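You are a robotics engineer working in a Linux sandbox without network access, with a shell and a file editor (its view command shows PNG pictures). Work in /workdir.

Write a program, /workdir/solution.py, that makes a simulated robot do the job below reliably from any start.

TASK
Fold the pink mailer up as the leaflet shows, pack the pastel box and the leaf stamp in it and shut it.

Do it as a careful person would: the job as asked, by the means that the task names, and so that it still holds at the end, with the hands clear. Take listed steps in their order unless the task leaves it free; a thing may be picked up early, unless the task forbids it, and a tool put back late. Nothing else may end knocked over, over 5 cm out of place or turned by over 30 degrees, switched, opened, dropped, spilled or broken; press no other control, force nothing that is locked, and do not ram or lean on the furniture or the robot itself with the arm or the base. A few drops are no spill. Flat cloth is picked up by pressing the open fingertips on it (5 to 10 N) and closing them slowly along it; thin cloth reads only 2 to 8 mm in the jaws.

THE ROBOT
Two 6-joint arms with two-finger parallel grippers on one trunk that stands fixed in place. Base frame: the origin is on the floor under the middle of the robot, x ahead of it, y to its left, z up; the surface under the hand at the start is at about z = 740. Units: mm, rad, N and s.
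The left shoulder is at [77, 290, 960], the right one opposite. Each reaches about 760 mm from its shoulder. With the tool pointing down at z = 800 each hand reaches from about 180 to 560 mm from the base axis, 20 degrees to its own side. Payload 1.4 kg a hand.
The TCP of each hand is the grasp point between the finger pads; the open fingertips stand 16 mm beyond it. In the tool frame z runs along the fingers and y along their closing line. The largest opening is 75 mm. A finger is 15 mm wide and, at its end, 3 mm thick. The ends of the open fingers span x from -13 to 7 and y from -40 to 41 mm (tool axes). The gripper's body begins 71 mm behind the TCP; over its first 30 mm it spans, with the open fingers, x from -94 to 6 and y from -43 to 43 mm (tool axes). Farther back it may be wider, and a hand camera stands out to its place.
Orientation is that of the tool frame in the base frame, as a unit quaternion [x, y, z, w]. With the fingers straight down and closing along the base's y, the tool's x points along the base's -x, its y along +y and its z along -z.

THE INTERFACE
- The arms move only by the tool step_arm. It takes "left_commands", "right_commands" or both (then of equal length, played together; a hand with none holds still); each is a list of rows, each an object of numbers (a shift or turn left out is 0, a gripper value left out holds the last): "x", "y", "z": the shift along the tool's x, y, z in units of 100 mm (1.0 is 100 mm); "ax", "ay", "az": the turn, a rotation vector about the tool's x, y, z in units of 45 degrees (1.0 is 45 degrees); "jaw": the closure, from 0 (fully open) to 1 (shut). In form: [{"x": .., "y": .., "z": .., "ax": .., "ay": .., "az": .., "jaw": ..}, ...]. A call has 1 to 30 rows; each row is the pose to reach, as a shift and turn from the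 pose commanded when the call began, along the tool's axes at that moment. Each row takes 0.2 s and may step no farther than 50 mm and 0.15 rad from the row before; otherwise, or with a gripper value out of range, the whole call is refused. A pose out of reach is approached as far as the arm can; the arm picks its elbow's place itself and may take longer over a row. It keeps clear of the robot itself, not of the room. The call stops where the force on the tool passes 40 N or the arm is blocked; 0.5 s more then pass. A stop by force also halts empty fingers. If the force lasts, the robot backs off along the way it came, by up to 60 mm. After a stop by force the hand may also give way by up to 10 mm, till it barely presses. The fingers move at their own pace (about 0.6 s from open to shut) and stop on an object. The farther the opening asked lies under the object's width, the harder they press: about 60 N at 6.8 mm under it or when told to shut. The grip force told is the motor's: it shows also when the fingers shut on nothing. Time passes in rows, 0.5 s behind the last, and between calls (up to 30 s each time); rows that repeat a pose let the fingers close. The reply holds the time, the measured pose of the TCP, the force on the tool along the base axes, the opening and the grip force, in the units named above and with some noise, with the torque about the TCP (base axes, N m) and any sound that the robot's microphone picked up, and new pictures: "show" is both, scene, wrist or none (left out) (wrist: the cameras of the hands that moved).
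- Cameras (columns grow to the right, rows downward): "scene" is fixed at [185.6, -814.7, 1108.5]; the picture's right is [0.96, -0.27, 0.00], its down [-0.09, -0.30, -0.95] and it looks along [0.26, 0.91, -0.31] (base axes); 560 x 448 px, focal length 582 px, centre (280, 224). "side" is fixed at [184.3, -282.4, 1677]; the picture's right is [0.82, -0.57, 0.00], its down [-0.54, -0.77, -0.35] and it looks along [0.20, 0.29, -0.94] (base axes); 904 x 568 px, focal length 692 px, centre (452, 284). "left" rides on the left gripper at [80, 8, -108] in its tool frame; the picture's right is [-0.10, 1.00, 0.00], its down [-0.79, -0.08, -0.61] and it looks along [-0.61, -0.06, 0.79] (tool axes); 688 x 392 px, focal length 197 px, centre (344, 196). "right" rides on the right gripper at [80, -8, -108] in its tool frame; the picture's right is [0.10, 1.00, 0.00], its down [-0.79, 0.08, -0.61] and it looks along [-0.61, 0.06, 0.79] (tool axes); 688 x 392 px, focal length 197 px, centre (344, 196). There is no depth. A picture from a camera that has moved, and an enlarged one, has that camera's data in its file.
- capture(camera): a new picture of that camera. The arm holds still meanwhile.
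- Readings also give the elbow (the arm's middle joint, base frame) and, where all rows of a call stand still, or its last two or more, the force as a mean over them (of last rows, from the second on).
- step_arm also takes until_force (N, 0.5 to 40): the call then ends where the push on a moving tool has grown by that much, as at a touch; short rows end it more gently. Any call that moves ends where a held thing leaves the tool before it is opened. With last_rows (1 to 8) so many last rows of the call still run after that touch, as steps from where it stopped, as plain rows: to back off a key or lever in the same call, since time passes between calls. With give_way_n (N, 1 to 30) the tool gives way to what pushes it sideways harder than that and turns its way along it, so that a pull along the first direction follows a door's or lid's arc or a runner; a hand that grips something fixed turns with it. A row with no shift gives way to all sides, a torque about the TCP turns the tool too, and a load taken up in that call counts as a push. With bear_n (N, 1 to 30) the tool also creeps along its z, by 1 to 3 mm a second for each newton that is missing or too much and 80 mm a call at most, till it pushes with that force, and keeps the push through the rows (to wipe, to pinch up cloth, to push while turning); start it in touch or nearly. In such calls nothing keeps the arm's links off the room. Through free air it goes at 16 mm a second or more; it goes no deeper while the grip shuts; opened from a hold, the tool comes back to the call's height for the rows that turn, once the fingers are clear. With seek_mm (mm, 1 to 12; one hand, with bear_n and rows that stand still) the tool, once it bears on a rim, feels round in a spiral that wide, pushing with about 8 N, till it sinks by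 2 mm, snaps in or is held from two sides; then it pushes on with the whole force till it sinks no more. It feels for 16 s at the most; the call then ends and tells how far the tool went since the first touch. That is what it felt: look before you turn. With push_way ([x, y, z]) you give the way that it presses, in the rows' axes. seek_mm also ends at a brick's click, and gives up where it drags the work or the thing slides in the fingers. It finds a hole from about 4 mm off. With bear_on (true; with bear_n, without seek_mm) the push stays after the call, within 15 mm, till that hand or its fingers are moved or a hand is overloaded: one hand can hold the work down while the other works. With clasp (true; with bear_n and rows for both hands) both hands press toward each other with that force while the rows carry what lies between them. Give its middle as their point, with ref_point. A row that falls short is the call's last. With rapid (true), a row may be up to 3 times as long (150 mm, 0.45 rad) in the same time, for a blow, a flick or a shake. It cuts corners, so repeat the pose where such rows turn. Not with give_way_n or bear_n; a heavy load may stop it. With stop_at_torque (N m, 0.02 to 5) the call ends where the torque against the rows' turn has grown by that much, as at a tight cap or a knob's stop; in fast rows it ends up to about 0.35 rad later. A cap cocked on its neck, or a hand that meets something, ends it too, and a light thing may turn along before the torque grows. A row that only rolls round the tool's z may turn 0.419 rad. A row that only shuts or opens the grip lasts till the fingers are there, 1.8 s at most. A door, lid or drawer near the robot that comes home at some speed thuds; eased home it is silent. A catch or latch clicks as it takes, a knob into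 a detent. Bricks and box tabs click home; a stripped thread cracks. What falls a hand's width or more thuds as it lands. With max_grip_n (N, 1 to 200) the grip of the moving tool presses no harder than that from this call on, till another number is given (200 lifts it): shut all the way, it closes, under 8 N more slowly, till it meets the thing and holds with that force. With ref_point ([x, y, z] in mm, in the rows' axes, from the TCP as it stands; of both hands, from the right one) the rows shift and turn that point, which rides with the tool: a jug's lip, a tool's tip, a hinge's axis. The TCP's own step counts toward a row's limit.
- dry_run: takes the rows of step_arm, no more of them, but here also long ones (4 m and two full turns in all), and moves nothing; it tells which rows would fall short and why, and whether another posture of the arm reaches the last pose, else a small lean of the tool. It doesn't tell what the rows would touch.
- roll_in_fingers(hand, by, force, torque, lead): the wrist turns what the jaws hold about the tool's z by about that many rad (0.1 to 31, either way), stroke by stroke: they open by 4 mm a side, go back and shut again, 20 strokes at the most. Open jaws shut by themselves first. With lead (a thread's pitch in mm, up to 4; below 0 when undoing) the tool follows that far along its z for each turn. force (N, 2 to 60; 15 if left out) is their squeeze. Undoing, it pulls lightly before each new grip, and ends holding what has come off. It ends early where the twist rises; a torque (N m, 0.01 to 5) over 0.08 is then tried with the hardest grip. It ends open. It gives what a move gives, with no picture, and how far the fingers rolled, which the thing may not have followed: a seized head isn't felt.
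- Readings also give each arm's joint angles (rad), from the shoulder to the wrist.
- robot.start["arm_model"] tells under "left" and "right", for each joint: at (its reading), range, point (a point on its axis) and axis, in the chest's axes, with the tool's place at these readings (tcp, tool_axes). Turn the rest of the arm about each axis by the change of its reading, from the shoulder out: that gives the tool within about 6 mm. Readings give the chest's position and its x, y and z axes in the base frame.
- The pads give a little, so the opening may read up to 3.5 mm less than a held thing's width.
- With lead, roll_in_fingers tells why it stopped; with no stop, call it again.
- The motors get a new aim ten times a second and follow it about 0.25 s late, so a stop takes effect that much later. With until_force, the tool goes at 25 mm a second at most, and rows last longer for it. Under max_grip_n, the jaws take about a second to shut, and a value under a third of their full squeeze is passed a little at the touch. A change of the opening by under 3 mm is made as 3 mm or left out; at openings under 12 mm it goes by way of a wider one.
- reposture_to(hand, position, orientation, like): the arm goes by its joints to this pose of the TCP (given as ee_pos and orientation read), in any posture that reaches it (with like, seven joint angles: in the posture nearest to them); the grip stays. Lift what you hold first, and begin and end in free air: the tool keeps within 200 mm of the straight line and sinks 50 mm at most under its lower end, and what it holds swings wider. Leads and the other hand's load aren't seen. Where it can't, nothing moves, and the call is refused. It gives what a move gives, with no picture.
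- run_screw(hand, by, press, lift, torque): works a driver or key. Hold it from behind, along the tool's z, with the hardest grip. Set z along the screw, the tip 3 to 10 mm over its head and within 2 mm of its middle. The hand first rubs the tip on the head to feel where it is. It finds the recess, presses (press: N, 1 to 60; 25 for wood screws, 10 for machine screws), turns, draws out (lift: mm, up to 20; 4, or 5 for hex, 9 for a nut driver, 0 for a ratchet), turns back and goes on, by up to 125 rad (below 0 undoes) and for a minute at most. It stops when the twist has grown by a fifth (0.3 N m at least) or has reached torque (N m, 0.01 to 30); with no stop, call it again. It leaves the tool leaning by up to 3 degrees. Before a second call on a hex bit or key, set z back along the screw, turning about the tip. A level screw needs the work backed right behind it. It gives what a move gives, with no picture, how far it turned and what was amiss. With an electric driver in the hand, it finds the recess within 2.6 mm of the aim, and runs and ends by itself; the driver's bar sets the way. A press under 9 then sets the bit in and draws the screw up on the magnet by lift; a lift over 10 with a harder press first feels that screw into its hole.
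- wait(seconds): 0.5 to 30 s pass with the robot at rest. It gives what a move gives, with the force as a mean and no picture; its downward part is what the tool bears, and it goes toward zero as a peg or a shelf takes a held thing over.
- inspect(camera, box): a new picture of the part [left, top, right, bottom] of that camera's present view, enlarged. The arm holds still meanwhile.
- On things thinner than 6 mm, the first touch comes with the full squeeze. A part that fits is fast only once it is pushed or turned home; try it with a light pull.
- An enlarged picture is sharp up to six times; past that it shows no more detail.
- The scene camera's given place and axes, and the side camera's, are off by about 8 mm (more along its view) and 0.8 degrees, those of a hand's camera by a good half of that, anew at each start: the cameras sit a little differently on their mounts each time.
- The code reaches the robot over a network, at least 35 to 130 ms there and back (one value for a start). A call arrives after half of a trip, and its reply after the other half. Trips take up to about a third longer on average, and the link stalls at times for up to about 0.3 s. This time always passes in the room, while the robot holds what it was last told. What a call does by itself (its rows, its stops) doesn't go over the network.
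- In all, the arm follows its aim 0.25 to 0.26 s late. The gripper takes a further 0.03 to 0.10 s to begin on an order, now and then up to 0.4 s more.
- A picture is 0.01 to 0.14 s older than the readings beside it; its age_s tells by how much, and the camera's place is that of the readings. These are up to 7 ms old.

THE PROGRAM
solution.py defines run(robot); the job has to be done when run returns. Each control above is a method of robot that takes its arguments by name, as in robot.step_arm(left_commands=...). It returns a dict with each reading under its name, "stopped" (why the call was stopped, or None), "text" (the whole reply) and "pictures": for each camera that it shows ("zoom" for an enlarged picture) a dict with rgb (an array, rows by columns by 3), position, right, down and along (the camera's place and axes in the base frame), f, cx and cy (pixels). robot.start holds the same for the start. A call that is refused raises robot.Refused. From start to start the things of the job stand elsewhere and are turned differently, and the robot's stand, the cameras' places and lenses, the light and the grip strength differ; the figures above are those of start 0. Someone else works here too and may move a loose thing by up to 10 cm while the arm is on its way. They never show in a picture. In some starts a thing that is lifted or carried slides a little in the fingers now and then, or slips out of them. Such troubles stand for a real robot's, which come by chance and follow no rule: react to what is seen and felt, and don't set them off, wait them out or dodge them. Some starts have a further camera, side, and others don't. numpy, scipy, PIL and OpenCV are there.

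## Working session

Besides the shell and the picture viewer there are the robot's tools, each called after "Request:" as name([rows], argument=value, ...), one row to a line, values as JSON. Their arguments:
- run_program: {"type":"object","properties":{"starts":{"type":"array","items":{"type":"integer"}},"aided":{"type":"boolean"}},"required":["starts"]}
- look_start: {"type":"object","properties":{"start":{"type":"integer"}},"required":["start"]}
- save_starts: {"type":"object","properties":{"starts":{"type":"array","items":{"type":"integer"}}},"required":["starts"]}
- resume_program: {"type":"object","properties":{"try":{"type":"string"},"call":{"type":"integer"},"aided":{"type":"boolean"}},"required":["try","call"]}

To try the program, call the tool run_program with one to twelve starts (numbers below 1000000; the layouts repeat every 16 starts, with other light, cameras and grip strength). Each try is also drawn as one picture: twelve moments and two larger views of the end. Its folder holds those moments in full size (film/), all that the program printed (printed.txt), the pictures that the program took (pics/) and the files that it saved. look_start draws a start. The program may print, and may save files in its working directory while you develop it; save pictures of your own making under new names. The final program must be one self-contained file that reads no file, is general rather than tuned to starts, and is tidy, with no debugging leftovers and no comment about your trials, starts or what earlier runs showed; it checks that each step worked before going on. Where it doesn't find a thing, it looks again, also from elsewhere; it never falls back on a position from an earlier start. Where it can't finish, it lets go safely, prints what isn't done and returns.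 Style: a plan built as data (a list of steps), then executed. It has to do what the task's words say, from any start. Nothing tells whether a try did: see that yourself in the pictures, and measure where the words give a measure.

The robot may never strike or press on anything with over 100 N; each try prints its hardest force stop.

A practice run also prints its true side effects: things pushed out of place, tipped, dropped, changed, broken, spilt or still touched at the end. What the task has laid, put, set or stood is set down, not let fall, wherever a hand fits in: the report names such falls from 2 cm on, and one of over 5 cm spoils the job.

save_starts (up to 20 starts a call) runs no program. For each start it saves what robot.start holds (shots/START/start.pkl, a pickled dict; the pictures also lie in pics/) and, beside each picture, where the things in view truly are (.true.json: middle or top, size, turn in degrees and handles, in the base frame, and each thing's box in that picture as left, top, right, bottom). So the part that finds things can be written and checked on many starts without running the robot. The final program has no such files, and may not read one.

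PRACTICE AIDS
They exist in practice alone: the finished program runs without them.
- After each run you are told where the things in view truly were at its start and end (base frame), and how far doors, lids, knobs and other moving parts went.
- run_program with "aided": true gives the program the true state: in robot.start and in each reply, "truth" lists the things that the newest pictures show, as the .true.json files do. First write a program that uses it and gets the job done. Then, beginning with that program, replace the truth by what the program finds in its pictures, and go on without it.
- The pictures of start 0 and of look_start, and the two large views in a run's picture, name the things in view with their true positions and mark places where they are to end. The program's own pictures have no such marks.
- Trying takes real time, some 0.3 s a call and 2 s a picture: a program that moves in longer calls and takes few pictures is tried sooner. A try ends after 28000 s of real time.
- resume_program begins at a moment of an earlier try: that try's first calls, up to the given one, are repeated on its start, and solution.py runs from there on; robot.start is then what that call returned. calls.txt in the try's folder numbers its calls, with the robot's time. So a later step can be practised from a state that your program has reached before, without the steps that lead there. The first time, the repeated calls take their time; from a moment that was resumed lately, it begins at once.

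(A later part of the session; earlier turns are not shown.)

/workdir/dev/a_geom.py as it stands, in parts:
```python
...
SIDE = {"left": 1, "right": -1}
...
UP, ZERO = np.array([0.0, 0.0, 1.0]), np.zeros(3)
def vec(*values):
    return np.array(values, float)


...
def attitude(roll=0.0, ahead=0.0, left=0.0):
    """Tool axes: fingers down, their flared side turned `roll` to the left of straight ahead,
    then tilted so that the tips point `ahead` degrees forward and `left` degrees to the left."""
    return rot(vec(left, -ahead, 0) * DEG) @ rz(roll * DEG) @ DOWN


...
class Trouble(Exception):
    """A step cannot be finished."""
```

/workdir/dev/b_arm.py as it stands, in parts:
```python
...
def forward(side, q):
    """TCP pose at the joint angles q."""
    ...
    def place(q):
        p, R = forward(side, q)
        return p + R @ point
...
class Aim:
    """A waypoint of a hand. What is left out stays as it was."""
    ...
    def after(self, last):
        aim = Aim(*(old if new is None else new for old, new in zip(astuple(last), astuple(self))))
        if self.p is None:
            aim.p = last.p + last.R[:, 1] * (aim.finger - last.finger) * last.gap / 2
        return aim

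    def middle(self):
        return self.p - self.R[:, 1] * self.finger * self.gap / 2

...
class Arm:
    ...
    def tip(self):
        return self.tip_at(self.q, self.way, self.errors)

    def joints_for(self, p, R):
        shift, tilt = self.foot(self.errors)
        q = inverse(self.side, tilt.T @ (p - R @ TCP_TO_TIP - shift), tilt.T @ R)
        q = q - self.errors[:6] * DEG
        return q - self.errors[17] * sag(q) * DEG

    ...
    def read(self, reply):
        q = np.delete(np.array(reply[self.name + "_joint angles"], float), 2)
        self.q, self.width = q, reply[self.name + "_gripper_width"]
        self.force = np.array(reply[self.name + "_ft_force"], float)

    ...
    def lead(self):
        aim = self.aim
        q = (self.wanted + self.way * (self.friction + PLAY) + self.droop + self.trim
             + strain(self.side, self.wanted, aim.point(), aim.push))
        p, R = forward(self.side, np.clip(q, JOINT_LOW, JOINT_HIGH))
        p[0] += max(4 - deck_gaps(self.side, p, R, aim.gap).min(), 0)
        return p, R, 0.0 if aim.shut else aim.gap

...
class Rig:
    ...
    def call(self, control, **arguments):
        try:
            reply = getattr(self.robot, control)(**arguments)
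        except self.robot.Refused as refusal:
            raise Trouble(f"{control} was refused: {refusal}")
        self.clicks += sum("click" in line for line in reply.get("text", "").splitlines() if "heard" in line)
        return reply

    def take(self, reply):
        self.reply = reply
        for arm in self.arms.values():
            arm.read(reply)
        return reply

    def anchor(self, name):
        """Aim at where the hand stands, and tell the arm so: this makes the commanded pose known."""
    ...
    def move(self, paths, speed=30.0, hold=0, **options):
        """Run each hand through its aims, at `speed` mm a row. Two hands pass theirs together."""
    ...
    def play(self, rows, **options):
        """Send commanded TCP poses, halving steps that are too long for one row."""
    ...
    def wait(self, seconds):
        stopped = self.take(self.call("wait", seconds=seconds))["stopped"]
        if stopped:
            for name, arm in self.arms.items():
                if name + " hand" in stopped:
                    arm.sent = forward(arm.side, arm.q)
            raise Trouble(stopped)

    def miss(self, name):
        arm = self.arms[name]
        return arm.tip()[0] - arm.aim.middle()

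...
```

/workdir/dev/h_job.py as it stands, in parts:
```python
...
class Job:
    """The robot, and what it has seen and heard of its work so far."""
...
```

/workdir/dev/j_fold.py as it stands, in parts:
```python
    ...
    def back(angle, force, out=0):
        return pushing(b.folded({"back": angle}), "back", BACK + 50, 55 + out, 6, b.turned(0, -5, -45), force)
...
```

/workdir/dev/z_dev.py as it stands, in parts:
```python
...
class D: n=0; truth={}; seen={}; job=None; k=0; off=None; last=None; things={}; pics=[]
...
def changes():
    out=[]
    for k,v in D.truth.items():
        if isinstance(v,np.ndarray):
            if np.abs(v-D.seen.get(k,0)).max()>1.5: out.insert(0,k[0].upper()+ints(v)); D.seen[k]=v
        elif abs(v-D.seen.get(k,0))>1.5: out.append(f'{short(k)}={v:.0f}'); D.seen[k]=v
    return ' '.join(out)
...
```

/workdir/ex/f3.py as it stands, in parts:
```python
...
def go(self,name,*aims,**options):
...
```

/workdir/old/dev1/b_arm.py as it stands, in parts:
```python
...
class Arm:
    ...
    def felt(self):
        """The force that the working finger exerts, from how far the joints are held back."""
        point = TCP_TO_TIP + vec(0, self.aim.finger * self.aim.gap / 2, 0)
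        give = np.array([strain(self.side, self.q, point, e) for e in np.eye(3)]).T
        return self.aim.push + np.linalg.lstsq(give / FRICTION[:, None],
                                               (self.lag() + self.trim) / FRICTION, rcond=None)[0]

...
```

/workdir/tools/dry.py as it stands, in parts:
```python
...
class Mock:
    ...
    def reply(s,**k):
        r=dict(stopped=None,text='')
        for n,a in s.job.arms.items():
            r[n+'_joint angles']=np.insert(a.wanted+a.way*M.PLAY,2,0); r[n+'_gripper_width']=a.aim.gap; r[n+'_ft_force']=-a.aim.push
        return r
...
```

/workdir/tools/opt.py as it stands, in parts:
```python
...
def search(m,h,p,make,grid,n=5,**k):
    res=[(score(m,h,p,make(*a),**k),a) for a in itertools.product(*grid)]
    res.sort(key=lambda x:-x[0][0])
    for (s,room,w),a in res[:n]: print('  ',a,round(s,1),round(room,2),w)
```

```bash
cd /workdir; sed -n '1,59p' runs/093_start245/log.txt | cut -c1-170 | grep -v "survey\|stand_aside" ; for r in $(ls -d runs/*start* | awk -F'start' '$2%16==5' | tail -7); do echo $r; grep LOOK $r/log.txt 2>/dev/null| sed -n '1,8p' | awk '{print $2,$3,$4,$5,$6,$7,$8}' | tr '\n' ';' ; echo; done
```

```text
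[0] FAULTS [(13, 'fold_tuck', 3, 'abort', 0.0), (16, 'shut_lid', 4, 'abort', 0)]
[0]0s STEP 0 calibrate on the flat mailer
[44] CAL [483.9   9.1  37.3] rays 0 views 18 misfit [0.7 1.  1.2]
[45]   touch_blank 6  | L 484,10,24 m 0,1,-1 f 0,0,0
[47]   touch_blank 9  | L 483,9,1 m -1,0,10 f 1,-1,-4
[49]   touch_blank 11  | L 485,8,89 m 1,-1,-1 f 0,0,0
[51]   touch_blank 6  | R 463,-7,23 m -1,-1,-2 f 0,0,1
[53]   touch_blank 9  | R 463,-7,2 m -1,-1,11 f 1,1,-4
[55]   touch_blank 11  | R 464,-6,91 m 0,0,1 f 0,0,0
[56] CAL [483.5   7.8  37.2] rays 2 views 20 misfit [0.9 1.4 1.8]
[61] LOOK 483,7,37 err [7.9 7.1 1.2] 5s
[61] FIND pastel box 537,406,112 err [2.4 9.3] 0.7
[61] FIND leaf stamp 527,-187,142 err [12.4  7.7] 0.9
[64] LOOK 483,7,37 err [7.8 7.2 1.2] 3s
[64]156s STEP 1 make room
[65]   hover_over 5  | R -84,-183,69 m -2,-1,-1 f 0,0,0 w75.0
[66] FIND leaf stamp 527,-189,141 err [12.2  5.7] 0.3
[67]   carry 4  | R -84,-184,34 m -1,0,-1 f 0,0,1 w75.0
[72]   carry 6  | R -85,-182,8 m -2,2,-2 f 0,0,1 w56.9
[73]   carry 10 L513,-197,749,140,0 | R -86,-182,6 m -3,1,-4 f 0,0,2 w43.3
[74]   carry 19 L512,-197,759,140,1 | R -88,-182,15 m -4,2,-5 f 0,0,2 w43.3
[75]   carry 19 L427,-373,762,179,0 | R -261,-272,19 m 0,0,-1 f 0,0,1 w43.3
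[80] FIND in leaf stamp 442,-368,180 err [16.  4.] 1.0
[81]   carry 19 L425,-371,752,179,0 | R -261,-271,11 m 0,2,-3 f 0,0,2 w43.3
[82]   carry 24 L425,-371,749,179,0 | R -262,-271,8 m -1,2,-2 f 0,0,0 w43.3
[83]   carry 27  | R -258,-273,32 m 3,-1,2 f 0,0,-1 w49.4
[84]   carry 29  | R -258,-273,41 m 3,0,1 f 0,0,0 w20.2
[85]   hover_over 5  | R -260,-270,67 m 1,2,-3 f 0,0,1 w75.0
[86] FIND leaf stamp 440,-367,0 err [15.1  4. ] 0.6
[90] LOOK 483,7,37 err [7.9 7.2 1.2] 2s
[90]188s STEP 1 square the flat mailer up
[91]   slide_blank 13  | L -2,120,10 m -2,1,-2 f 0,0,1
[92]   slide_blank 13  | R -32,-118,12 m -2,1,-1 f 0,0,1
[93]   slide_blank 14  | L -1,121,5 m -1,2,1 f 0,0,-6 | R -33,-118,5 m -3,1,0 f 0,0,-4
[94]   slide_blank 15 M477,-7,5,0 | L 73,83,5 m 9,-9,1 f 2,-1,-5 | R -107,-78,4 m -3,2,0 f -2,2,-4
[95]   slide_blank 17  | L 66,90,36 m 2,-2,1 f 0,0,-1 | R -102,-80,37 m 2,-1,2 f 1,0,-1
[100] LOOK 485,0,6 err [8.  7.1 1. ] 2s
[100]210s STEP 1 calibrate at the workplace
[144] CAL [486.8   0.3   5.9] rays 0 views 18 misfit [0.5 1.1 1.4]
[145]   touch_blank 6  | L 462,-3,23 m 0,0,-2 f 0,0,0
[147]   touch_blank 9  | L 462,-3,2 m 1,-1,11 f 1,-1,-4
[149]   touch_blank 11  | L 461,-3,88 m -1,0,-2 f 0,0,0
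[151]   touch_blank 6  | R 462,-2,26 m 1,0,1 f 0,0,0
[153]   touch_blank 9  | R 463,-2,2 m 1,0,11 f 1,1,-4
[155]   touch_blank 11  | R 461,-3,86 m -1,-1,-4 f 0,0,1
[156] CAL [486.2  -0.7   5.9] rays 2 views 20 misfit [0.8 1.3 1.6]
[161] LOOK 486,-1,6 err [8.8 5.9 0.8] 2s
[161] FIND pastel box 538,404,112 err [3.  6.9] 0.6
[161] FIND leaf stamp 447,-376,86 err [21.6 -4.8] 87.3
[164] LOOK 486,-1,6 err [8.9 5.9 0.9] 3s
[164]359s STEP 2 raise the front wall
[166]   raise_front 10  | L -43,48,8 m 1,0,-1 f 0,0,0 w75.0
[169]   raise_front 14  | L -45,48,4 m -1,0,1 f 0,0,-12 w74.5
[170]   raise_front 15  | L -56,48,0 m -7,0,-1 f 2,0,-13 w58.8
[171]   raise_front 16 F=24 | L -53,48,2 m -9,0,0 f 1,0,-15 w58.0 F18
[172] TEXT stopped in row 9 (left hand): the held thing left the tool; the commanded pose is now the measured one
[173]   raise_front 18 M476,-7,4,8 F=8 | L -57,53,4 m 8,5,-19 f 1,-2,-14
[175]   raise_front 21 M480,-8,3,0 F=12 | L -38,49,3 m 7,1,-4 f -3,0,1
[176]   let_go 4 M477,-8,4,0 | L -37,48,4 m 8,0,-3 f -3,1,1 w22.1
runs/088_start181
LOOK 483,7,37 err [8.1 7.3 1.2] 1s;LOOK 483,7,37 err [8.5 7.4 1.2] 1s;LOOK 483,7,37 err [8.2 6.9 1.2] 1s;LOOK 483,7,37 err [8.5 7.2 1.2] 1s;LOOK 481,0,7 err [8.4 7.3 0.5] 1s;LOOK 479,-1,1 err [7.5 6.9 0.6] 1s;LOOK 481,-1,1 err [8.6 7. 0.7] 1s;LOOK 481,-1,1 err [8.8 7.1 0.7] 1s;
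runs/089_start165
LOOK 485,7,37 err [10.5 6.9 1.1] 2s;LOOK 485,7,37 err [10.5 7. 1.1] 4s;LOOK 486,7,37 err [10.5 7. 1.1] 2s;LOOK 485,2,8 err [10.1 7.7 1.1] 4s;LOOK 486,0,0 err [10.8 7.1 1.4] 1s;LOOK 486,0,0 err [11.1 7. 1.4] 3s;LOOK 486,0,0 err [11.1 7.1 1.4] 1s;LOOK 481,0,1 err [10.2 7.5 0.9] F=6-1;
runs/089_start197
LOOK 485,7,37 err [10.2 6.9 1.2] 3s;LOOK 485,7,37 err [10.3 7.1 1.2] 2s;LOOK 485,7,37 err [10.1 6.7 1.2] 2s;LOOK 488,1,6 err [10.6 7.8 1.2] 2s;LOOK 487,0,0 err [10.8 6.9 1.2] 1s;LOOK 488,0,0 err [11.7 7.1 1.2] 2s;LOOK 488,0,0 err [11.5 7.1 1.2] 2s;LOOK 482,1,1 err [11. 7.5 0.8] F=9-0;
runs/090_start165
LOOK 414,1,0 err [10.4 6.2 1. ];LOOK 416,1,1 err [10.9 5.9 0.7] L=92-2;
runs/091_start165
LOOK 415,1,0 err [10.7 6.1 1.4] L=92-2;
runs/092_start229

runs/093_start245
LOOK 483,7,37 err [7.9 7.1 1.2] 5s;LOOK 483,7,37 err [7.8 7.2 1.2] 3s;LOOK 483,7,37 err [7.9 7.2 1.2] 2s;LOOK 485,0,6 err [8. 7.1 1. ];LOOK 486,-1,6 err [8.8 5.9 0.8] 2s;LOOK 486,-1,6 err [8.9 5.9 0.9] 3s;LOOK 486,-2,5 err [9.3 6.2 0.7] F=12-0;LOOK 504,-4,5 err [9.3 6.5 0.9] F=69-0;
```

```bash
cd /workdir; cat dev/d_flat.py | sed -n '60,134p'; cat dev/z_dev.py | sed -n '1,131p' | grep -n "err\|' m \| m " 
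```

```text
def placed(pose):
    """Origin and axes of the mailer's frame at a pose (x, y, turn)."""
    return vec(pose[0], pose[1], TABLE), rz(pose[2] * DEG)


def camera_on_blank(picture, near):
    """The camera's place and axes in the frame of the flat blank, or None."""
    pose, share = find_blank([picture], near)
    if share < 0.2:
        return None
    p, R, weights, agree = fit_camera(picture, pose)
    if agree < 90 or np.linalg.eigvalsh(weights)[0] < (0.1 if picture.camera in SIDE else 0):
        return None
    origin, axes = placed(pose)
    return axes.T @ (p - origin), axes.T @ R


def fingertip_ray(picture, name):
    """The direction (camera axes) of the shut fingers' tip, from an enlarged picture of it over
    the card; None if it isn't clear."""
    axes = LENS[name][1]
    red = cv2.GaussianBlur(picture.smooth[..., 0] - picture.smooth[..., 1], (0, 0), 1.2)
    card, finger = cv2.dilate(red, np.ones((17, 17))), cv2.erode(red, np.ones((17, 17)))
    dark = (red < 15) | ((finger < 15) & (red < (card + finger) / 2))
    dark = cv2.morphologyEx((dark & ~picture.green).astype(np.uint8), cv2.MORPH_OPEN, np.ones((7, 7)))
    count, labels, stats, _ = cv2.connectedComponentsWithStats(dark)
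    if count < 2:
        return None
    y, x = np.nonzero(labels == 1 + stats[1:, cv2.CC_STAT_AREA].argmax())
    rays = np.c_[(np.c_[x, y] - picture.c) / picture.f, np.ones(len(x))] @ axes.T
    outward, across = (rays[:, :2] / rays[:, 2:]).T
    cap = across[outward > outward.max() - 0.012]
    if not 0.02 < np.ptp(cap) < 0.06:
        return None
    return unit(axes.T @ vec(outward.max(), cap.mean(), 1))


def fit_arms(arms, pose, views, rays, touches):
    """Both arms' errors and the blank's pose, from views (hand, joints, way, camera place, axes),
    fingertip rays by hand, and touches on the card (hand, joints, way).
    Returns the pose and each view's misfit at the fingertips (mm)."""
    def errors(x, name):
        return x[3:].reshape(2, -1)[0 if name == "left" else 1]

    def view_gaps(x):
        origin, axes = placed(x[:3])
        rows = []
        for name, q, way, p, R in views:
            place, lens = LENS[name]
            p0, R0 = arms[name].lens_at(q, way, errors(x, name))
            at_tip = origin + axes @ p - p0 + (axes @ R - R0) @ lens.T @ (TCP_TO_TIP - place)
            rows.append(np.r_[at_tip / 0.5, rotvec(axes @ R @ R0.T) / (0.12 * DEG)])
        return np.array(rows)

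    def gaps(x):
        rows = [view_gaps(x).ravel(), x[3:] / np.tile(Arm.SPREAD, 2)]
        for name, ray in rays.items():
            e, (place, lens) = errors(x, name), LENS[name]
            rows.append(np.cross(rot(e[14:17] * DEG) @ lens @ ray, TIP_CORNER - place - e[11:14]) / 0.2)
        for name, q, way in touches:
            p, R = arms[name].tip_at(q, way, errors(x, name))
            rows.append([(p[2] - tip_depth(R) - TABLE - CARD) / 0.15])
        return np.concatenate(rows)

    x = least_squares(gaps, np.r_[pose, arms["left"].errors, arms["right"].errors], max_nfev=8).x
    x = least_squares(gaps, x, loss="soft_l1", f_scale=2.0, max_nfev=15).x
    misfit = 0.5 * np.linalg.norm(view_gaps(x)[:, :3], axis=1)
    if misfit.max() > 6 and len(views) > 15:
        return fit_arms(arms, pose, [view for view, gap in zip(views, misfit) if gap < misfit.max()], rays, touches)
    for name, arm in arms.items():
        arm.correct(errors(x, name))
    return x[:3], misfit


63:    if 'M' in T: log('LOOK',ints(r.pose),'err',np.round(r.pose-T['M'][:3],1),*[f'{short(k)}={T[k]:.0f}{v-T[k]:+.0f}' for k,v in r.folds.items() if k in T and (abs(v-T[k])>3 or any(k in c[0] for c in choices))],f'{time.time()-t:.0f}s')
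80:    log('FIND in',near.name,r and ints(r.pose),*(['err',np.round(r.pose[:2]-T[:2],1),round((r.pose[2]-T[3]+90)%180-90,1)] if r and T is not None else []))
85:    log('FIND',name,r and ints(r.pose),*(['err',np.round(r.pose[:2]-T[:2],1),round((r.pose[2]-T[3]+90)%180-90,1)] if r and T is not None else []))
```

```bash
cd /workdir; sed -n '95,341p' dev/b_arm.py
```

```text
    def point(self):
        """Where p lies in the tool's frame."""
        return TCP_TO_TIP + vec(0, self.finger * self.gap / 2, 0)

    def towards(self, other, t):
        """The aim a share t of the way to another one."""
        start = Aim(finger=other.finger).after(self)
        p, gap, push, finger = (a + t * (b - a) for a, b in (
            (start.p, other.p), (self.gap, other.gap), (self.push, other.push), (self.finger, other.finger)))
        R = self.R @ rot(t * rotvec(self.R.T @ other.R))
        return Aim(p + R[:, 1] * (finger - other.finger) * gap / 2, R, gap, push, finger, other.shut)


class Arm:
    """One arm. Poses are those of the middle of the fingertips, as they truly stand.

    `errors` holds what the readings leave out: joint offsets (6), the shift (3) and tilt (2) of
    the arm's foot, the shift (3) and turn (3) of the camera on its mount, and the joints' sag."""

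    SPREAD = np.r_[[3.0] * 6, 8, 8, 4, 0.4, 0.4, [4.0] * 3, [0.5] * 3, 0.6]

    def __init__(self, name):
        self.name, self.side = name, SIDE[name]
        self.errors = np.zeros(18)
        self.friction = FRICTION.copy()
        self.droop = np.zeros(6)
        self.way = np.zeros(6)       # the way each joint last moved, -1 to 1
        self.trim = np.zeros(6)      # extra joint command found by settling
        self.q = self.sent = self.aim = self.wanted = None

    def foot(self, errors):
        tilt = rot(vec(errors[9], errors[10], 0) * DEG)
        base = vec(60, 300 * self.side, 919)
        return base - tilt @ base + errors[6:9], tilt

    def tip_at(self, q, way, errors):
        p, R = forward(self.side, q + (errors[:6] + errors[17] * sag(q)) * DEG - PLAY * way)
        shift, tilt = self.foot(errors)
        return shift + tilt @ (p + R @ TCP_TO_TIP), tilt @ R

    def lens_at(self, q, way, errors):
        p, R = self.tip_at(q, way, errors)
        place, axes = LENS[self.name]
        return p + R @ (place - TCP_TO_TIP + errors[11:14]), R @ rot(errors[14:17] * DEG) @ axes

    def tip(self):
        return self.tip_at(self.q, self.way, self.errors)

    def joints_for(self, p, R):
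        shift, tilt = self.foot(self.errors)
        q = inverse(self.side, tilt.T @ (p - R @ TCP_TO_TIP - shift), tilt.T @ R)
        q = q - self.errors[:6] * DEG
        return q - self.errors[17] * sag(q) * DEG

    def margins(self, p, R, opening=0.0, strained=0.0):
        """How far (rad, or mm / 200) a pose is from each joint limit and from the robot's deck, both
        truly and as it is commanded."""
        q = self.joints_for(p, R)
        gaps = np.minimum(deck_gaps(self.side, p - R @ TCP_TO_TIP, R, opening),
                          deck_gaps(self.side, *forward(self.side, q + strained), opening))
        return np.r_[q - JOINT_LOW, JOINT_HIGH - q, q[2] - 0.58, gaps / 200]

    def room(self, p, R):
        return self.margins(p, R).min()

    def eased(self, aim):
        """The aim, with the tool turned as little as it takes to leave the arm room."""
        def lack(turn):
            turned = replace(aim, R=rot(turn) @ aim.R)
            return 0.03 - self.margins(turned.middle(), turned.R, aim.gap, strained)
        turn, strained = ZERO, strain(self.side, self.joints_for(aim.middle(), aim.R), aim.point(), aim.push)
        for _ in range(14):
            now = lack(turn)
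            if now.max() < 0.003:
                return replace(aim, R=rot(turn) @ aim.R)
            slopes = np.array([now - lack(turn + 0.01 * e) for e in np.eye(3)]).T[now > 0] / 0.01
            step = np.linalg.solve(slopes.T @ slopes + 0.02 * np.eye(3), slopes.T @ now[now > 0])
            turn = turn + step * min(1, 0.06 / (np.linalg.norm(step) + 1e-9))
        raise Trouble(f"the {self.name} hand cannot reach {np.round(aim.p)}")

    def read(self, reply):
        q = np.delete(np.array(reply[self.name + "_joint angles"], float), 2)
        self.q, self.width = q, reply[self.name + "_gripper_width"]
        self.force = np.array(reply[self.name + "_ft_force"], float)

    def command(self, aim):
        """The row to send for an aim: it leads each joint by its friction and by the push."""
        eased = self.eased(aim)
        q = self.joints_for(eased.middle(), eased.R)
        step = (q - self.wanted) / (0.12 * DEG)
        way = np.clip(self.way + step, -1, 1)
        self.trim *= np.exp(-np.abs(step) / 30) * (np.abs(way - self.way) < 0.5)
        self.way, self.wanted, self.aim = way, q, aim
        return self.lead()

    def lead(self):
        aim = self.aim
        q = (self.wanted + self.way * (self.friction + PLAY) + self.droop + self.trim
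             + strain(self.side, self.wanted, aim.point(), aim.push))
        p, R = forward(self.side, np.clip(q, JOINT_LOW, JOINT_HIGH))
        p[0] += max(4 - deck_gaps(self.side, p, R, aim.gap).min(), 0)
        return p, R, 0.0 if aim.shut else aim.gap

    def lag(self):
        return self.wanted + self.way * PLAY - self.q

    def learn_friction(self, ways, lags):
        """Correct the lead from how far the joints lagged after moves in free air."""
        for j in range(6):
            A = np.c_[ways[:, j], np.ones(len(ways))]
            more, bias = np.linalg.solve(A.T @ A + np.eye(2), A.T @ lags[:, j])
            self.friction[j] += more
            self.droop[j] += bias

    def correct(self, errors):
        """Take on new errors: the same joint angles now mean another pose."""
        self.errors = errors
        self.aim = Aim(*self.tip_at(self.wanted, np.zeros(6), self.errors), finger=0).after(self.aim)


class Rig:
    """Both arms and the cameras."""

    def __init__(self, robot):
        self.robot = robot
        self.arms = {name: Arm(name) for name in SIDE}
        self.clicks = 0
        self.take(robot.start)
        for arm in self.arms.values():
            arm.aim, arm.sent = Aim(*arm.tip(), arm.width, ZERO, 0, False), forward(arm.side, arm.q)

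    def call(self, control, **arguments):
        try:
            reply = getattr(self.robot, control)(**arguments)
        except self.robot.Refused as refusal:
            raise Trouble(f"{control} was refused: {refusal}")
        self.clicks += sum("click" in line for line in reply.get("text", "").splitlines() if "heard" in line)
        return reply

    def take(self, reply):
        self.reply = reply
        for arm in self.arms.values():
            arm.read(reply)
        return reply

    def anchor(self, name):
        """Aim at where the hand stands, and tell the arm so: this makes the commanded pose known."""
        arm = self.arms[name]
        arm.aim = Aim(*arm.tip(), arm.width if arm.aim.shut else None, ZERO, 0).after(arm.aim)
        arm.wanted = arm.joints_for(arm.aim.middle(), arm.aim.R)
        arm.way, arm.trim = np.zeros(6), np.zeros(6)
        p, R = arm.lead()[:2]
        with suppress(Trouble):
            self.take(self.call("reposture_to", hand=name, position=p.tolist(),
                                orientation=Rotation.from_matrix(R).as_quat().tolist(),
                                like=np.insert(arm.wanted, 2, 0.0).tolist()))
            arm.sent = p, R

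    def move(self, paths, speed=30.0, hold=0, **options):
        """Run each hand through its aims, at `speed` mm a row. Two hands pass theirs together."""
        paths = {n: p if isinstance(p, list) else [p] for n, p in paths.items()}
        rows = {n: [] for n in paths}
        legs = max(len(p) for p in paths.values())
        for leg in range(legs):
            ends = {n: (self.arms[n].aim, (p[leg] if leg < len(p) else Aim()).after(self.arms[n].aim))
                    for n, p in paths.items()}
            count = math.ceil(max(max(np.linalg.norm(b.middle() - a.middle()) / speed,
                                      np.linalg.norm(rotvec(a.R.T @ b.R)) / min(0.1, speed * 0.012),
                                      np.linalg.norm(b.push - a.push) / 4, 1) for a, b in ends.values()))
            shares = list(np.arange(1, count + 1) / count)
            if leg == legs - 1 and speed > 12:
                shares[-1:] = [1 - 0.45 / count, 1 - 0.15 / count, 1.0]
            for n, (a, b) in ends.items():
                rows[n] += [self.arms[n].command(a.towards(b, t)) for t in shares]
        try:
            return self.play({n: r + r[-1:] * hold for n, r in rows.items()}, **options)
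        except Trouble as stop:
            aims = {n: self.arms[n].aim for n in paths}
            pressing = any(np.linalg.norm(aims[n].push) > 8 and np.linalg.norm(self.miss(n)) < 25 for n in paths)
            if not pressing or "passed its limit" not in str(stop) or "other arm" in str(stop):
                raise
        for n in paths:     # a push was stopped for its force: press again, more lightly
            self.anchor(n)
        return self.move({n: replace(aim, push=0.7 * aim.push) for n, aim in aims.items()}, 5, hold, **options)

    def play(self, rows, **options):
        """Send commanded TCP poses, halving steps that are too long for one row."""
        k, last = 0, {n: self.arms[n].sent for n in rows}
        while k < len(next(iter(rows.values()))):
            turns = {n: rotvec(last[n][1].T @ rows[n][k][1]) for n in rows}
            if any(np.linalg.norm(rows[n][k][0] - last[n][0]) > 48
                   or np.linalg.norm(turns[n]) > 0.145 for n in rows):
                for n in rows:
                    rows[n].insert(k, ((last[n][0] + rows[n][k][0]) / 2,
                                       last[n][1] @ rot(turns[n] / 2), rows[n][k][2]))
            else:
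                last, k = {n: rows[n][k] for n in rows}, k + 1
        size = math.ceil(k / math.ceil(k / 30))
        for first in range(0, k, size):
            commands = {}
            for n in rows:
                (p0, R0), part = self.arms[n].sent, rows[n][first:first + size]
                commands[n + "_commands"] = [
                    dict(zip(("x", "y", "z", "ax", "ay", "az", "jaw"),
                             map(float, (*(R0.T @ (p - p0) / 100), *(rotvec(R0.T @ R) / (45 * DEG)),
                                         np.clip(1 - opening / 75, 0, 1)))))
                    for p, R, opening in part]
                self.arms[n].sent = part[-1][:2]
            reply = self.take(self.call("step_arm", **commands, **options))
            if reply["stopped"] or "out of reach" in reply["text"]:
                for n in rows:
                    self.arms[n].sent = forward(SIDE[n], self.arms[n].q)
                slipped = re.search(r"row (\d+).*left the tool", reply["stopped"] or "")
                carrying = any(self.arms[n].aim.shut and not self.arms[n].aim.push.any() for n in rows)
                if slipped and not carrying:    # card gave way in a pinch
                    return self.play({n: r[min(first + int(slipped[1]), k - 1):] for n, r in rows.items()}, **options)
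                raise Trouble(reply["stopped"] or "a pose is out of reach")
        return self.reply

    def wait(self, seconds):
        stopped = self.take(self.call("wait", seconds=seconds))["stopped"]
        if stopped:
            for name, arm in self.arms.items():
                if name + " hand" in stopped:
                    arm.sent = forward(arm.side, arm.q)
            raise Trouble(stopped)

    def miss(self, name):
        arm = self.arms[name]
        return arm.tip()[0] - arm.aim.middle()

    def settle(self, *names, within=0.8):
        """In free air, take out what is left between the wanted and the measured joint angles."""
        for _ in range(4):
            late = [self.arms[n] for n in names if np.linalg.norm(self.miss(n)) > within]
            if not late:
                return
            for arm in late:
                lag = arm.lag()
                off = np.abs(lag) > 0.07 * DEG
                back = off & (lag * arm.way < 0)
                arm.trim = np.where(back, -np.sign(lag) * 0.15 * arm.friction,
                                    arm.trim + off * np.clip(lag, -DEG, DEG))
                arm.way = np.where(back, np.sign(lag), arm.way)
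            self.play({arm.name: [arm.lead()] for arm in late})
```

```bash
cd /workdir; sed -n '170,176p;228,243p' runs/093_start245/calls.txt | cut -c1-260
```

```text
170 309.8 s step_arm
171 312.9 s step_arm
172 316.9 s step_arm
173 318.1 s step_arm
174 322.7 s wait
175 326.3 s step_arm
176 327.9 s step_arm
228 438.6 s step_arm
229 439.3 s step_arm
230 440.1 s step_arm
231 441.1 s step_arm
232 442.0 s step_arm
233 442.9 s reposture_to
234 444.1 s step_arm
235 447.6 s step_arm
236 451.0 s step_arm
237 453.4 s step_arm
238 458.0 s wait
239 462.1 s step_arm
240 463.6 s step_arm
241 469.9 s step_arm
242 474.1 s step_arm
243 474.1 s capture
```

```bash
cd /workdir; cat build.py; mkdir -p old/v093; cp dev/*.py old/v093/; cat > ex/g1.py <<'EOF'
def run(robot):
    job = Job(robot)
    rig = job.rig
    def show(what):
        print(what, *[f"{n[0]} {np.round(rig.miss(n),1)}" for n in SIDE])
    def cycle(what):
        for n in SIDE:
            a = job.arms[n].aim
            job.go(n, Aim(a.p + vec(20, 20, 30)), Aim(a.p), hold=3)
        show(what + " cycled")
    for n in SIDE: rig.anchor(n)
    rig.move({n: Aim(vec(400, SIDE[n]*250, 900), attitude(0, 0), 0.0, ZERO, 0, False) for n in SIDE})
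    show('start'); cycle('start')
    rig.anchor('left'); job.go('left', Aim(vec(400,250,900), attitude(0,0)))
    show('anchored left'); cycle('anchored left')
    try:
        job.go('left', Aim(vec(400, 250, 760)), Aim(vec(400, 250, 650)), speed=10)
    except Trouble as t:
        print(t)
    show('stopped'); rig.wait(1); show('waited')
    rig.anchor('left'); show('anchored left')
    job.go('left', Aim(vec(400,250,900), attitude(0,0)))
    cycle('after stop')
    rig.anchor('right'); job.go('right', Aim(vec(400,-250,900), attitude(0,0)))
    cycle('anchored right')
EOF
./build.py 16 - ex/g1.py
```

```text
#!/usr/bin/env python3
"""build.py final | build.py STOP [state.pkl|-] [extra.py]"""
import sys,glob,base64,zlib
src=''.join(open(f).read() for f in sorted(glob.glob('/workdir/dev/[a-y]_*.py')))
if sys.argv[1]!='final':
    blob=repr(base64.b64encode(zlib.compress(open(sys.argv[2],'rb').read())).decode()) if len(sys.argv)>2 and sys.argv[2]!='-' else 'None'
    src+=open('/workdir/dev/z_dev.py').read()+f'\nSTOP={sys.argv[1]}\nRESUME={blob}\n'+(open(sys.argv[3]).read() if len(sys.argv)>3 else '')
open('/workdir/solution.py','w').write(src)
compile(src,'s','exec')
```

Request:
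run_program(starts=[5], aided=true)

```text
start 5: the program crashed; ended at 5 s after 3 calls; force stops 0; side effects: none; picture: runs/094_start5/film.png
truly, at the start (base frame, mm): pink mailer middle [475.0, 0.0, 741.0], turned -54.0 degrees; pastel box middle [535.0, 397.0, 749.0], turned -69.0 degrees; pink mailer inside top [478.0, 2.0, 743.0], turned -54.0 degrees; leaf stamp middle [515.0, -195.0, 749.0], turned -39.0 degrees; yellow t-shirt middle [572.0, -473.0, 762.0], its own corners (two of the hem, then the upper outer ends) [[521.0, -480.0, 745.0], [540.0, -471.0, 742.0], [610.0, -530.0, 741.0], [488.0, -395.0, 741.0]], the middle of its top edge [620.0, -429.0, 742.0], 22% lying open; pink mailer left inner wall middle [365.0, 150.0, 741.0], turned to -0.0 degrees (shut 90.0, open 0.0); pink mailer right front ear middle [473.0, -134.0, 741.0], turned to -0.0 degrees (shut 90.0, open 0.0); pink mailer left wall top middle [384.0, 123.0, 741.0], turned to -0.0 degrees (shut 90.0, open 0.0)
truly, at the end (base frame, mm): pink mailer middle [475.0, 0.0, 741.0], turned -54.0 degrees; pastel box middle [535.0, 397.0, 749.0], turned -69.0 degrees; pink mailer inside top [478.0, 2.0, 743.0], turned -54.0 degrees; leaf stamp middle [515.0, -195.0, 749.0], turned -39.0 degrees; pink mailer left inner wall middle [365.0, 150.0, 741.0], turned to -0.0 degrees (shut 90.0, open 0.0); pink mailer left wall top middle [384.0, 123.0, 741.0], turned to -0.0 degrees (shut 90.0, open 0.0); pink mailer right front ear middle [473.0, -134.0, 741.0], turned to -0.0 degrees (shut 90.0, open 0.0); pink mailer left back ear middle [476.0, 134.0, 741.0], turned to 0.0 degrees (shut 90.0, open 0.0); pink mailer left outer wall middle [404.0, 96.0, 741.0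], turned to -0.0 degrees (shut 90.0, open 0.0); pink mailer left lid wing middle [547.0, 176.0, 741.0], turned to 0.0 degrees (shut 90.0, open 0.0); pink mailer front wall middle [409.0, -49.0, 741.0], turned to 0.0 degrees (shut 90.0, open 0.0); pink mailer right wall top middle [565.0, -123.0, 741.0], turned to -0.0 degrees (shut 90.0, open 0.0); pink mailer right inner wall middle [585.0, -150.0, 741.0], turned to -0.0 degrees (shut 90.0, open 0.0); pink mailer right outer wall middle [545.0, -96.0, 741.0], turned to -0.0 degrees (shut 90.0, open 0.0); pink mailer left front ear middle [346.0, 39.0, 741.0], turned to -0.0 degrees (shut 90.0, open 0.0); pink mailer back wall middle [541.0, 49.0, 741.0], turned to -0.0 degrees (shut 90.0, open 0.0)
truly, parts that move: pink mailer left inner wall turns from 90 (shut) to 0 (open) degrees: -0 at the start, -0 to -0 on the way, -0 at the end; pink mailer right front ear turns from 90 (shut) to 0 (open) degrees: -0 at the start, -0 to -0 on the way, -0 at the end; pink mailer left wall top turns from 90 (shut) to 0 (open) degrees: -0 at the start, -0 to -0 on the way, -0 at the end; pink mailer left back ear turns from 90 (shut) to 0 (open) degrees: 0 at the start, 0 to 0 on the way, 0 at the end; pink mailer left outer wall turns from 90 (shut) to 0 (open) degrees: -0 at the start, -0 to -0 on the way, -0 at the end; pink mailer left lid wing turns from 90 (shut) to 0 (open) degrees: 0 at the start, 0 to 0 on the way, 0 at the end; pink mailer front wall turns from 90 (shut) to 0 (open) degrees: 0 at the start, 0 to 0 on the way, 0 at the end; pink mailer right wall top turns from 90 (shut) to 0 (open) degrees: -0 at the start, -0 to -0 on the way, -0 at the end
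Traceback (most recent call last):
  File "solution.py", line 2176, in run
    rig.move({n: Aim(vec(400, SIDE[n]*250, 900), attitude(0, 0), 0.0, ZERO, 0, False) for n in SIDE})
    ~~~~~~~~^^^^^^^^^^^^^^^^^^^^^^^^^^^^^^^^^^^^^^^^^^^^^^^^^^^^^^^^^^^^^^^^^^^^^^^^^^^^^^^^^^^^^^^^^
  File "solution.py", line 2077, in move
    b=D.job.box or Mailer((0,0,0)); w=[]
      ^^^^^^^^^
AttributeError: 'NoneType' object has no attribute 'box'
```

```bash
cd /workdir; sed -i 's/    rig = job.rig/    rig = job.rig; D.job = job/' ex/g1.py; sed -n '1,60p' dev/z_dev.py | cut -c1-220; ./build.py 16 - ex/g1.py
```

```text
# ======== development harness ========
import pickle, time, os, sys, traceback, base64, zlib, io
from PIL import Image
np.set_printoptions(precision=1, suppress=True, linewidth=220)
LOG = open("log.txt", "w")
class D: n=0; truth={}; seen={}; job=None; k=0; off=None; last=None; things={}; pics=[]
T0=time.time()
def log(*w): print(f'[{D.n}]'+(f'{time.time()-T0:.0f}s' if w[0]=='STEP' else ''), *[round(x, 2) if isinstance(x, float) else x for x in w], file=LOG, flush=True)
def ints(x): return ','.join(f'{v:.0f}' for v in x).replace('-0','0')
def short(n): return {'front':'F','back':'B','lid':'L','tuck':'T'}.get(n) or n[0]+{'front ear':'fe','back ear':'be','outer wall':'o','wall top':'t','inner wall':'i','wing':'w'}[n.split(' ',1)[1]]
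def absorb(r):
    for t in r.get('truth') or []:
        n=t['name']
        if 'now' in t and n.startswith('pink mailer '): D.truth[n[12:].replace('lid wing','wing').replace(' flap','').replace('front wall','front').replace('back wall','back')]=t['now']
        elif n=='pink mailer': D.truth['M']=vec(*t['centre'][:2],(t['yaw']+180)%180-90,t['tilt'])
        elif n in SIZES: D.truth[n]=vec(*t['centre'],t['yaw']%180,t.get('tilt',0))
def changes():
    out=[]
    for k,v in D.truth.items():
        if isinstance(v,np.ndarray):
            if np.abs(v-D.seen.get(k,0)).max()>1.5: out.insert(0,k[0].upper()+ints(v)); D.seen[k]=v
        elif abs(v-D.seen.get(k,0))>1.5: out.append(f'{short(k)}={v:.0f}'); D.seen[k]=v
    return ' '.join(out)
def felt(self):
    give = np.array([strain(self.side, self.q, self.aim.point(), e) for e in np.eye(3)]).T
    return self.aim.push + np.linalg.lstsq(give / FRICTION[:, None], (self.lag() + self.trim) / FRICTION, rcond=None)[0]
Arm.felt=felt
_call=Rig.call
def call(self, control, **a):
    D.n+=1
    try: r=_call(self,control,**a)
    except Trouble as e: log('REFUSED',e); raise
    absorb(r)
    odd=[l for l in r.get('text','').split('\n') if not l.startswith(('t:','left_','right_','chest','truth')) and 'joints allow' not in l]
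    odd=[l for l in odd if not l.startswith('stops so far')]
    if odd and control in ('step_arm','reposture_to','wait'): log('TEXT',' / '.join(odd)[:400])
    return r
Rig.call=call
_move=Rig.move
def move(self,paths,*a,**k):
    f=sys._getframe(1)
    if f.f_code.co_name=='go': f=f.f_back
    try: return _move(self,paths,*a,**k)
    finally:
        b=D.job.box or Mailer((0,0,0)); w=[]
        for n in (SIDE if f.f_code.co_name in BOTH else paths):
            a=self.arms[n]; p,R=a.tip(); w+=['|',n[0].upper(),ints(b.local(p+R[:,1]*a.aim.finger*a.width/2)),'m',ints(self.miss(n)@b.axes),'f',ints(a.felt()@b.axes)]+([f'w{a.width:.1f}'] if a.width>0.5 else [])+([f'F{np.
        c=changes()
        if c or f.f_code.co_name not in ('park','survey','stand_aside'): log(' ',f.f_code.co_name,f.f_lineno-f.f_code.co_firstlineno,c,*w)
        for cam in SNAP.get(f.f_code.co_name,()): snap(D.job,f.f_code.co_name+str(f.f_lineno-f.f_code.co_firstlineno)+cam[0],cam)
SNAP={}; BOTH=set(); FIRST=0
Rig.move=move
def plain(p):
    b=io.BytesIO(); Image.fromarray(p.rgb).save(b,'PNG')
    return dict(png=b.getvalue(),position=p.p,right=p.R[:,0],down=p.R[:,1],along=p.R[:,2],f=p.f,cx=p.c[0]+.5,cy=p.c[1]+.5,camera=p.camera,cast=D.job.casts[p.camera])
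_fit=fit_mailer
def fit_mailer(pictures,box,choices,reach):
    t=time.time(); r=_fit(pictures,box,choices,reach); T=D.truth
```

Request:
run_program(starts=[5], aided=true)

```text
start 5: the program ran to its end; ended at 38 s after 19 calls; force stops 1, the hardest at 43 N; side effects: none; picture: runs/095_start5/film.png
truly, at the start (base frame, mm): pink mailer middle [475.0, 0.0, 741.0], turned -54.0 degrees; pastel box middle [535.0, 397.0, 749.0], turned -69.0 degrees; pink mailer inside top [478.0, 2.0, 743.0], turned -54.0 degrees; leaf stamp middle [515.0, -195.0, 749.0], turned -39.0 degrees; yellow t-shirt middle [572.0, -473.0, 762.0], its own corners (two of the hem, then the upper outer ends) [[521.0, -480.0, 745.0], [540.0, -471.0, 742.0], [610.0, -530.0, 741.0], [488.0, -395.0, 741.0]], the middle of its top edge [620.0, -429.0, 742.0], 22% lying open; pink mailer left inner wall middle [365.0, 150.0, 741.0], turned to -0.0 degrees (shut 90.0, open 0.0); pink mailer right front ear middle [473.0, -134.0, 741.0], turned to -0.0 degrees (shut 90.0, open 0.0); pink mailer left wall top middle [384.0, 123.0, 741.0], turned to -0.0 degrees (shut 90.0, open 0.0)
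truly, at the end (base frame, mm): pink mailer middle [475.0, 0.0, 741.0], turned -54.0 degrees; pastel box middle [535.0, 397.0, 749.0], turned -69.0 degrees; pink mailer inside top [478.0, 2.0, 743.0], turned -54.0 degrees; leaf stamp middle [515.0, -195.0, 749.0], turned -39.0 degrees; pink mailer left inner wall middle [365.0, 150.0, 741.0], turned to -0.0 degrees (shut 90.0, open 0.0); pink mailer left wall top middle [384.0, 123.0, 741.0], turned to -0.0 degrees (shut 90.0, open 0.0); pink mailer right front ear middle [473.0, -134.0, 741.0], turned to -0.0 degrees (shut 90.0, open 0.0); pink mailer left back ear middle [476.0, 134.0, 741.0], turned to 0.0 degrees (shut 90.0, open 0.0); pink mailer left outer wall middle [404.0, 96.0, 741.0], turned to -0.0 degrees (shut 90.0, open 0.0); pink mailer left lid wing middle [547.0, 176.0, 741.0], turned to 0.0 degrees (shut 90.0, open 0.0); pink mailer front wall middle [409.0, -49.0, 741.0], turned to 0.0 degrees (shut 90.0, open 0.0); pink mailer right wall top middle [565.0, -123.0, 741.0], turned to -0.0 degrees (shut 90.0, open 0.0); pink mailer right inner wall middle [585.0, -150.0, 741.0], turned to -0.0 degrees (shut 90.0, open 0.0); pink mailer right outer wall middle [545.0, -96.0, 741.0], turned to -0.0 degrees (shut 90.0, open 0.0); pink mailer left front ear middle [346.0, 39.0, 741.0], turned to -0.0 degrees (shut 90.0, open 0.0); pink mailer back wall middle [541.0, 49.0, 741.0], turned to -0.0 degrees (shut 90.0, open 0.0)
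truly, parts that move: pink mailer left inner wall turns from 90 (shut) to 0 (open) degrees: -0 at the start, -0 to -0 on the way, -0 at the end; pink mailer right front ear turns from 90 (shut) to 0 (open) degrees: -0 at the start, -0 to -0 on the way, -0 at the end; pink mailer left wall top turns from 90 (shut) to 0 (open) degrees: -0 at the start, -0 to -0 on the way, -0 at the end; pink mailer left back ear turns from 90 (shut) to 0 (open) degrees: 0 at the start, 0 to 0 on the way, 0 at the end; pink mailer left outer wall turns from 90 (shut) to 0 (open) degrees: -0 at the start, -0 to -0 on the way, -0 at the end; pink mailer left lid wing turns from 90 (shut) to 0 (open) degrees: 0 at the start, 0 to 0 on the way, 0 at the end; pink mailer front wall turns from 90 (shut) to 0 (open) degrees: 0 at the start, 0 to 0 on the way, 0 at the end; pink mailer right wall top turns from 90 (shut) to 0 (open) degrees: -0 at the start, -0 to -0 on the way, -0 at the end
start l [ 1.1 -1.1  0.1] r [-1.3  2.2 -1. ]
start cycled l [-2.1 -0.5 -1.1] r [-1.7  2.2 -1.8]
anchored left l [ 2.1 -0.6  1.5] r [-1.6  1.5 -1.8]
anchored left cycled l [-2.5  0.2 -0.5] r [-2.2  0.9 -2.8]
stopped in row 25 (left hand): the force on the tool passed its limit at 43 N (the readings are from after the stop); the commanded pose is now the measured one
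stopped l [-14.7   0.5  92.6] r [-2.8  1.2 -2.7]
waited l [-6.7 -0.2 90.5] r [-2.8  1.2 -2.7]
anchored left l [ 0.3 -0.3  0.2] r [-2.8  1.2 -2.7]
after stop cycled l [-2.1 -0.6 -1.3] r [-3.3  3.2 -5. ]
anchored right cycled l [-2.3  0.  -1.1] r [-1.3 -1.4 -0.6]
```

```bash
cd /workdir; cat tools/ed.py; python3 - <<'EOF'
p='dev/b_arm.py'
s=open(p).read()
old=s[s.index("    def anchor(self, name):"):s.index("    def move(self, paths")]
new='''    def place(self, name, p, R):
        """Tell an arm its commanded pose outright; rows only tell how that changes."""
        arm = self.arms[name]
        with suppress(Trouble):
            self.take(self.call("reposture_to", hand=name, position=p.tolist(),
                                orientation=Rotation.from_matrix(R).as_quat().tolist(),
                                like=np.insert(arm.q, 2, 0.0).tolist()))
        arm.sent = p, R

    def anchor(self, name):
        """Aim at where the hand stands."""
        arm = self.arms[name]
        arm.aim = Aim(*arm.tip(), arm.width if arm.aim.shut else None, ZERO, 0).after(arm.aim)
        arm.wanted = arm.joints_for(arm.aim.middle(), arm.aim.R)
        arm.way, arm.trim = np.zeros(6), np.zeros(6)
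        self.place(name, *arm.lead()[:2])

    def regain(self, why, moving=()):
        """A stop loses both hands' commanded poses. A hand that had no part in it gets its own back."""
        for name, arm in self.arms.items():
            self.place(name, *(forward(arm.side, arm.q) if name in moving or name + " hand" in why else arm.sent))

'''
s=s.replace(old,new)
old=s[s.index('            if reply["stopped"] or "out of reach" in reply["text"]:'):s.index("    def miss(self, name):")]
new='''            why = reply["stopped"] or "out of reach" in reply["text"] and "a pose is out of reach"
            if why:
                self.regain(why, rows)
                slipped = re.search(r"row (\\d+).*left the tool", why)
                carrying = any(self.arms[n].aim.shut and not self.arms[n].aim.push.any() for n in rows)
                if slipped and not carrying:    # card gave way in a pinch
                    return self.play({n: r[min(first + int(slipped[1]), k - 1):] for n, r in rows.items()}, **options)
                raise Trouble(why)
        return self.reply

    def wait(self, seconds):
        why = self.take(self.call("wait", seconds=seconds))["stopped"]
        if why:
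            self.regain(why)
            raise Trouble(why)

'''
s=s.replace(old,new)
open(p,'w').write(s)
EOF
cat > ex/g1.py <<'EOF'
def run(robot):
    job = Job(robot)
    rig = job.rig; D.job = job
    def show(what):
        print(what, *[f"{n[0]} {np.round(rig.miss(n),1)} f {np.round(job.arms[n].felt())}" for n in SIDE], rig.reply['stopped'], rig.reply['t'])
    def cycle(what):
        for n in SIDE:
            a = job.arms[n].aim
            job.go(n, Aim(a.p + vec(20, 20, 30)), Aim(a.p), hold=3)
        show(what + " cycled")
    for n in SIDE: rig.anchor(n)
    home = {n: Aim(vec(400, SIDE[n]*250, 900), attitude(0, 0), 0.0, ZERO, 0, False) for n in SIDE}
    rig.move(home)
    cycle('start'); cycle('start')
    for push in (22, 0):
        if push:
            job.go('right', Aim(vec(400, -280, 760)), Aim(vec(400, -280, 740)), Aim(push=-push*UP), speed=10, hold=3)
        show('pressing')
        try:
            job.go('left', Aim(vec(400, 250, 760)), Aim(vec(400, 250, 650)), speed=10)
        except Trouble as t:
            print(t)
        show('stopped'); rig.wait(1); show('waited')
        rig.anchor('left')
        rig.move(home)
        cycle('after stop'); cycle('after stop')
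    for n in SIDE: rig.anchor(n)
    rig.move(home)
    cycle('anchored'); cycle('anchored')
EOF
./build.py 16 - ex/g1.py
```

```text
import glob
def rep(old,new,count=1):
    hits=[f for f in sorted(glob.glob('/workdir/dev/*.py'))+['/workdir/tools/dry.py'] if old in open(f).read()]
    assert len(hits)==1,(hits,old[:60])
    s=open(hits[0]).read(); assert count==0 or s.count(old)==count,(s.count(old),old[:60])
    open(hits[0],'w').write(s.replace(old,new))
def cut(start,end,new):
    hits=[f for f in sorted(glob.glob('/workdir/dev/*.py')) if start in open(f).read()]
    assert len(hits)==1,(hits,start)
    s=open(hits[0]).read(); i=s.index(start); j=s.index(end,i+1) if end else len(s)
    open(hits[0],'w').write(s[:i]+new+s[j:])
```

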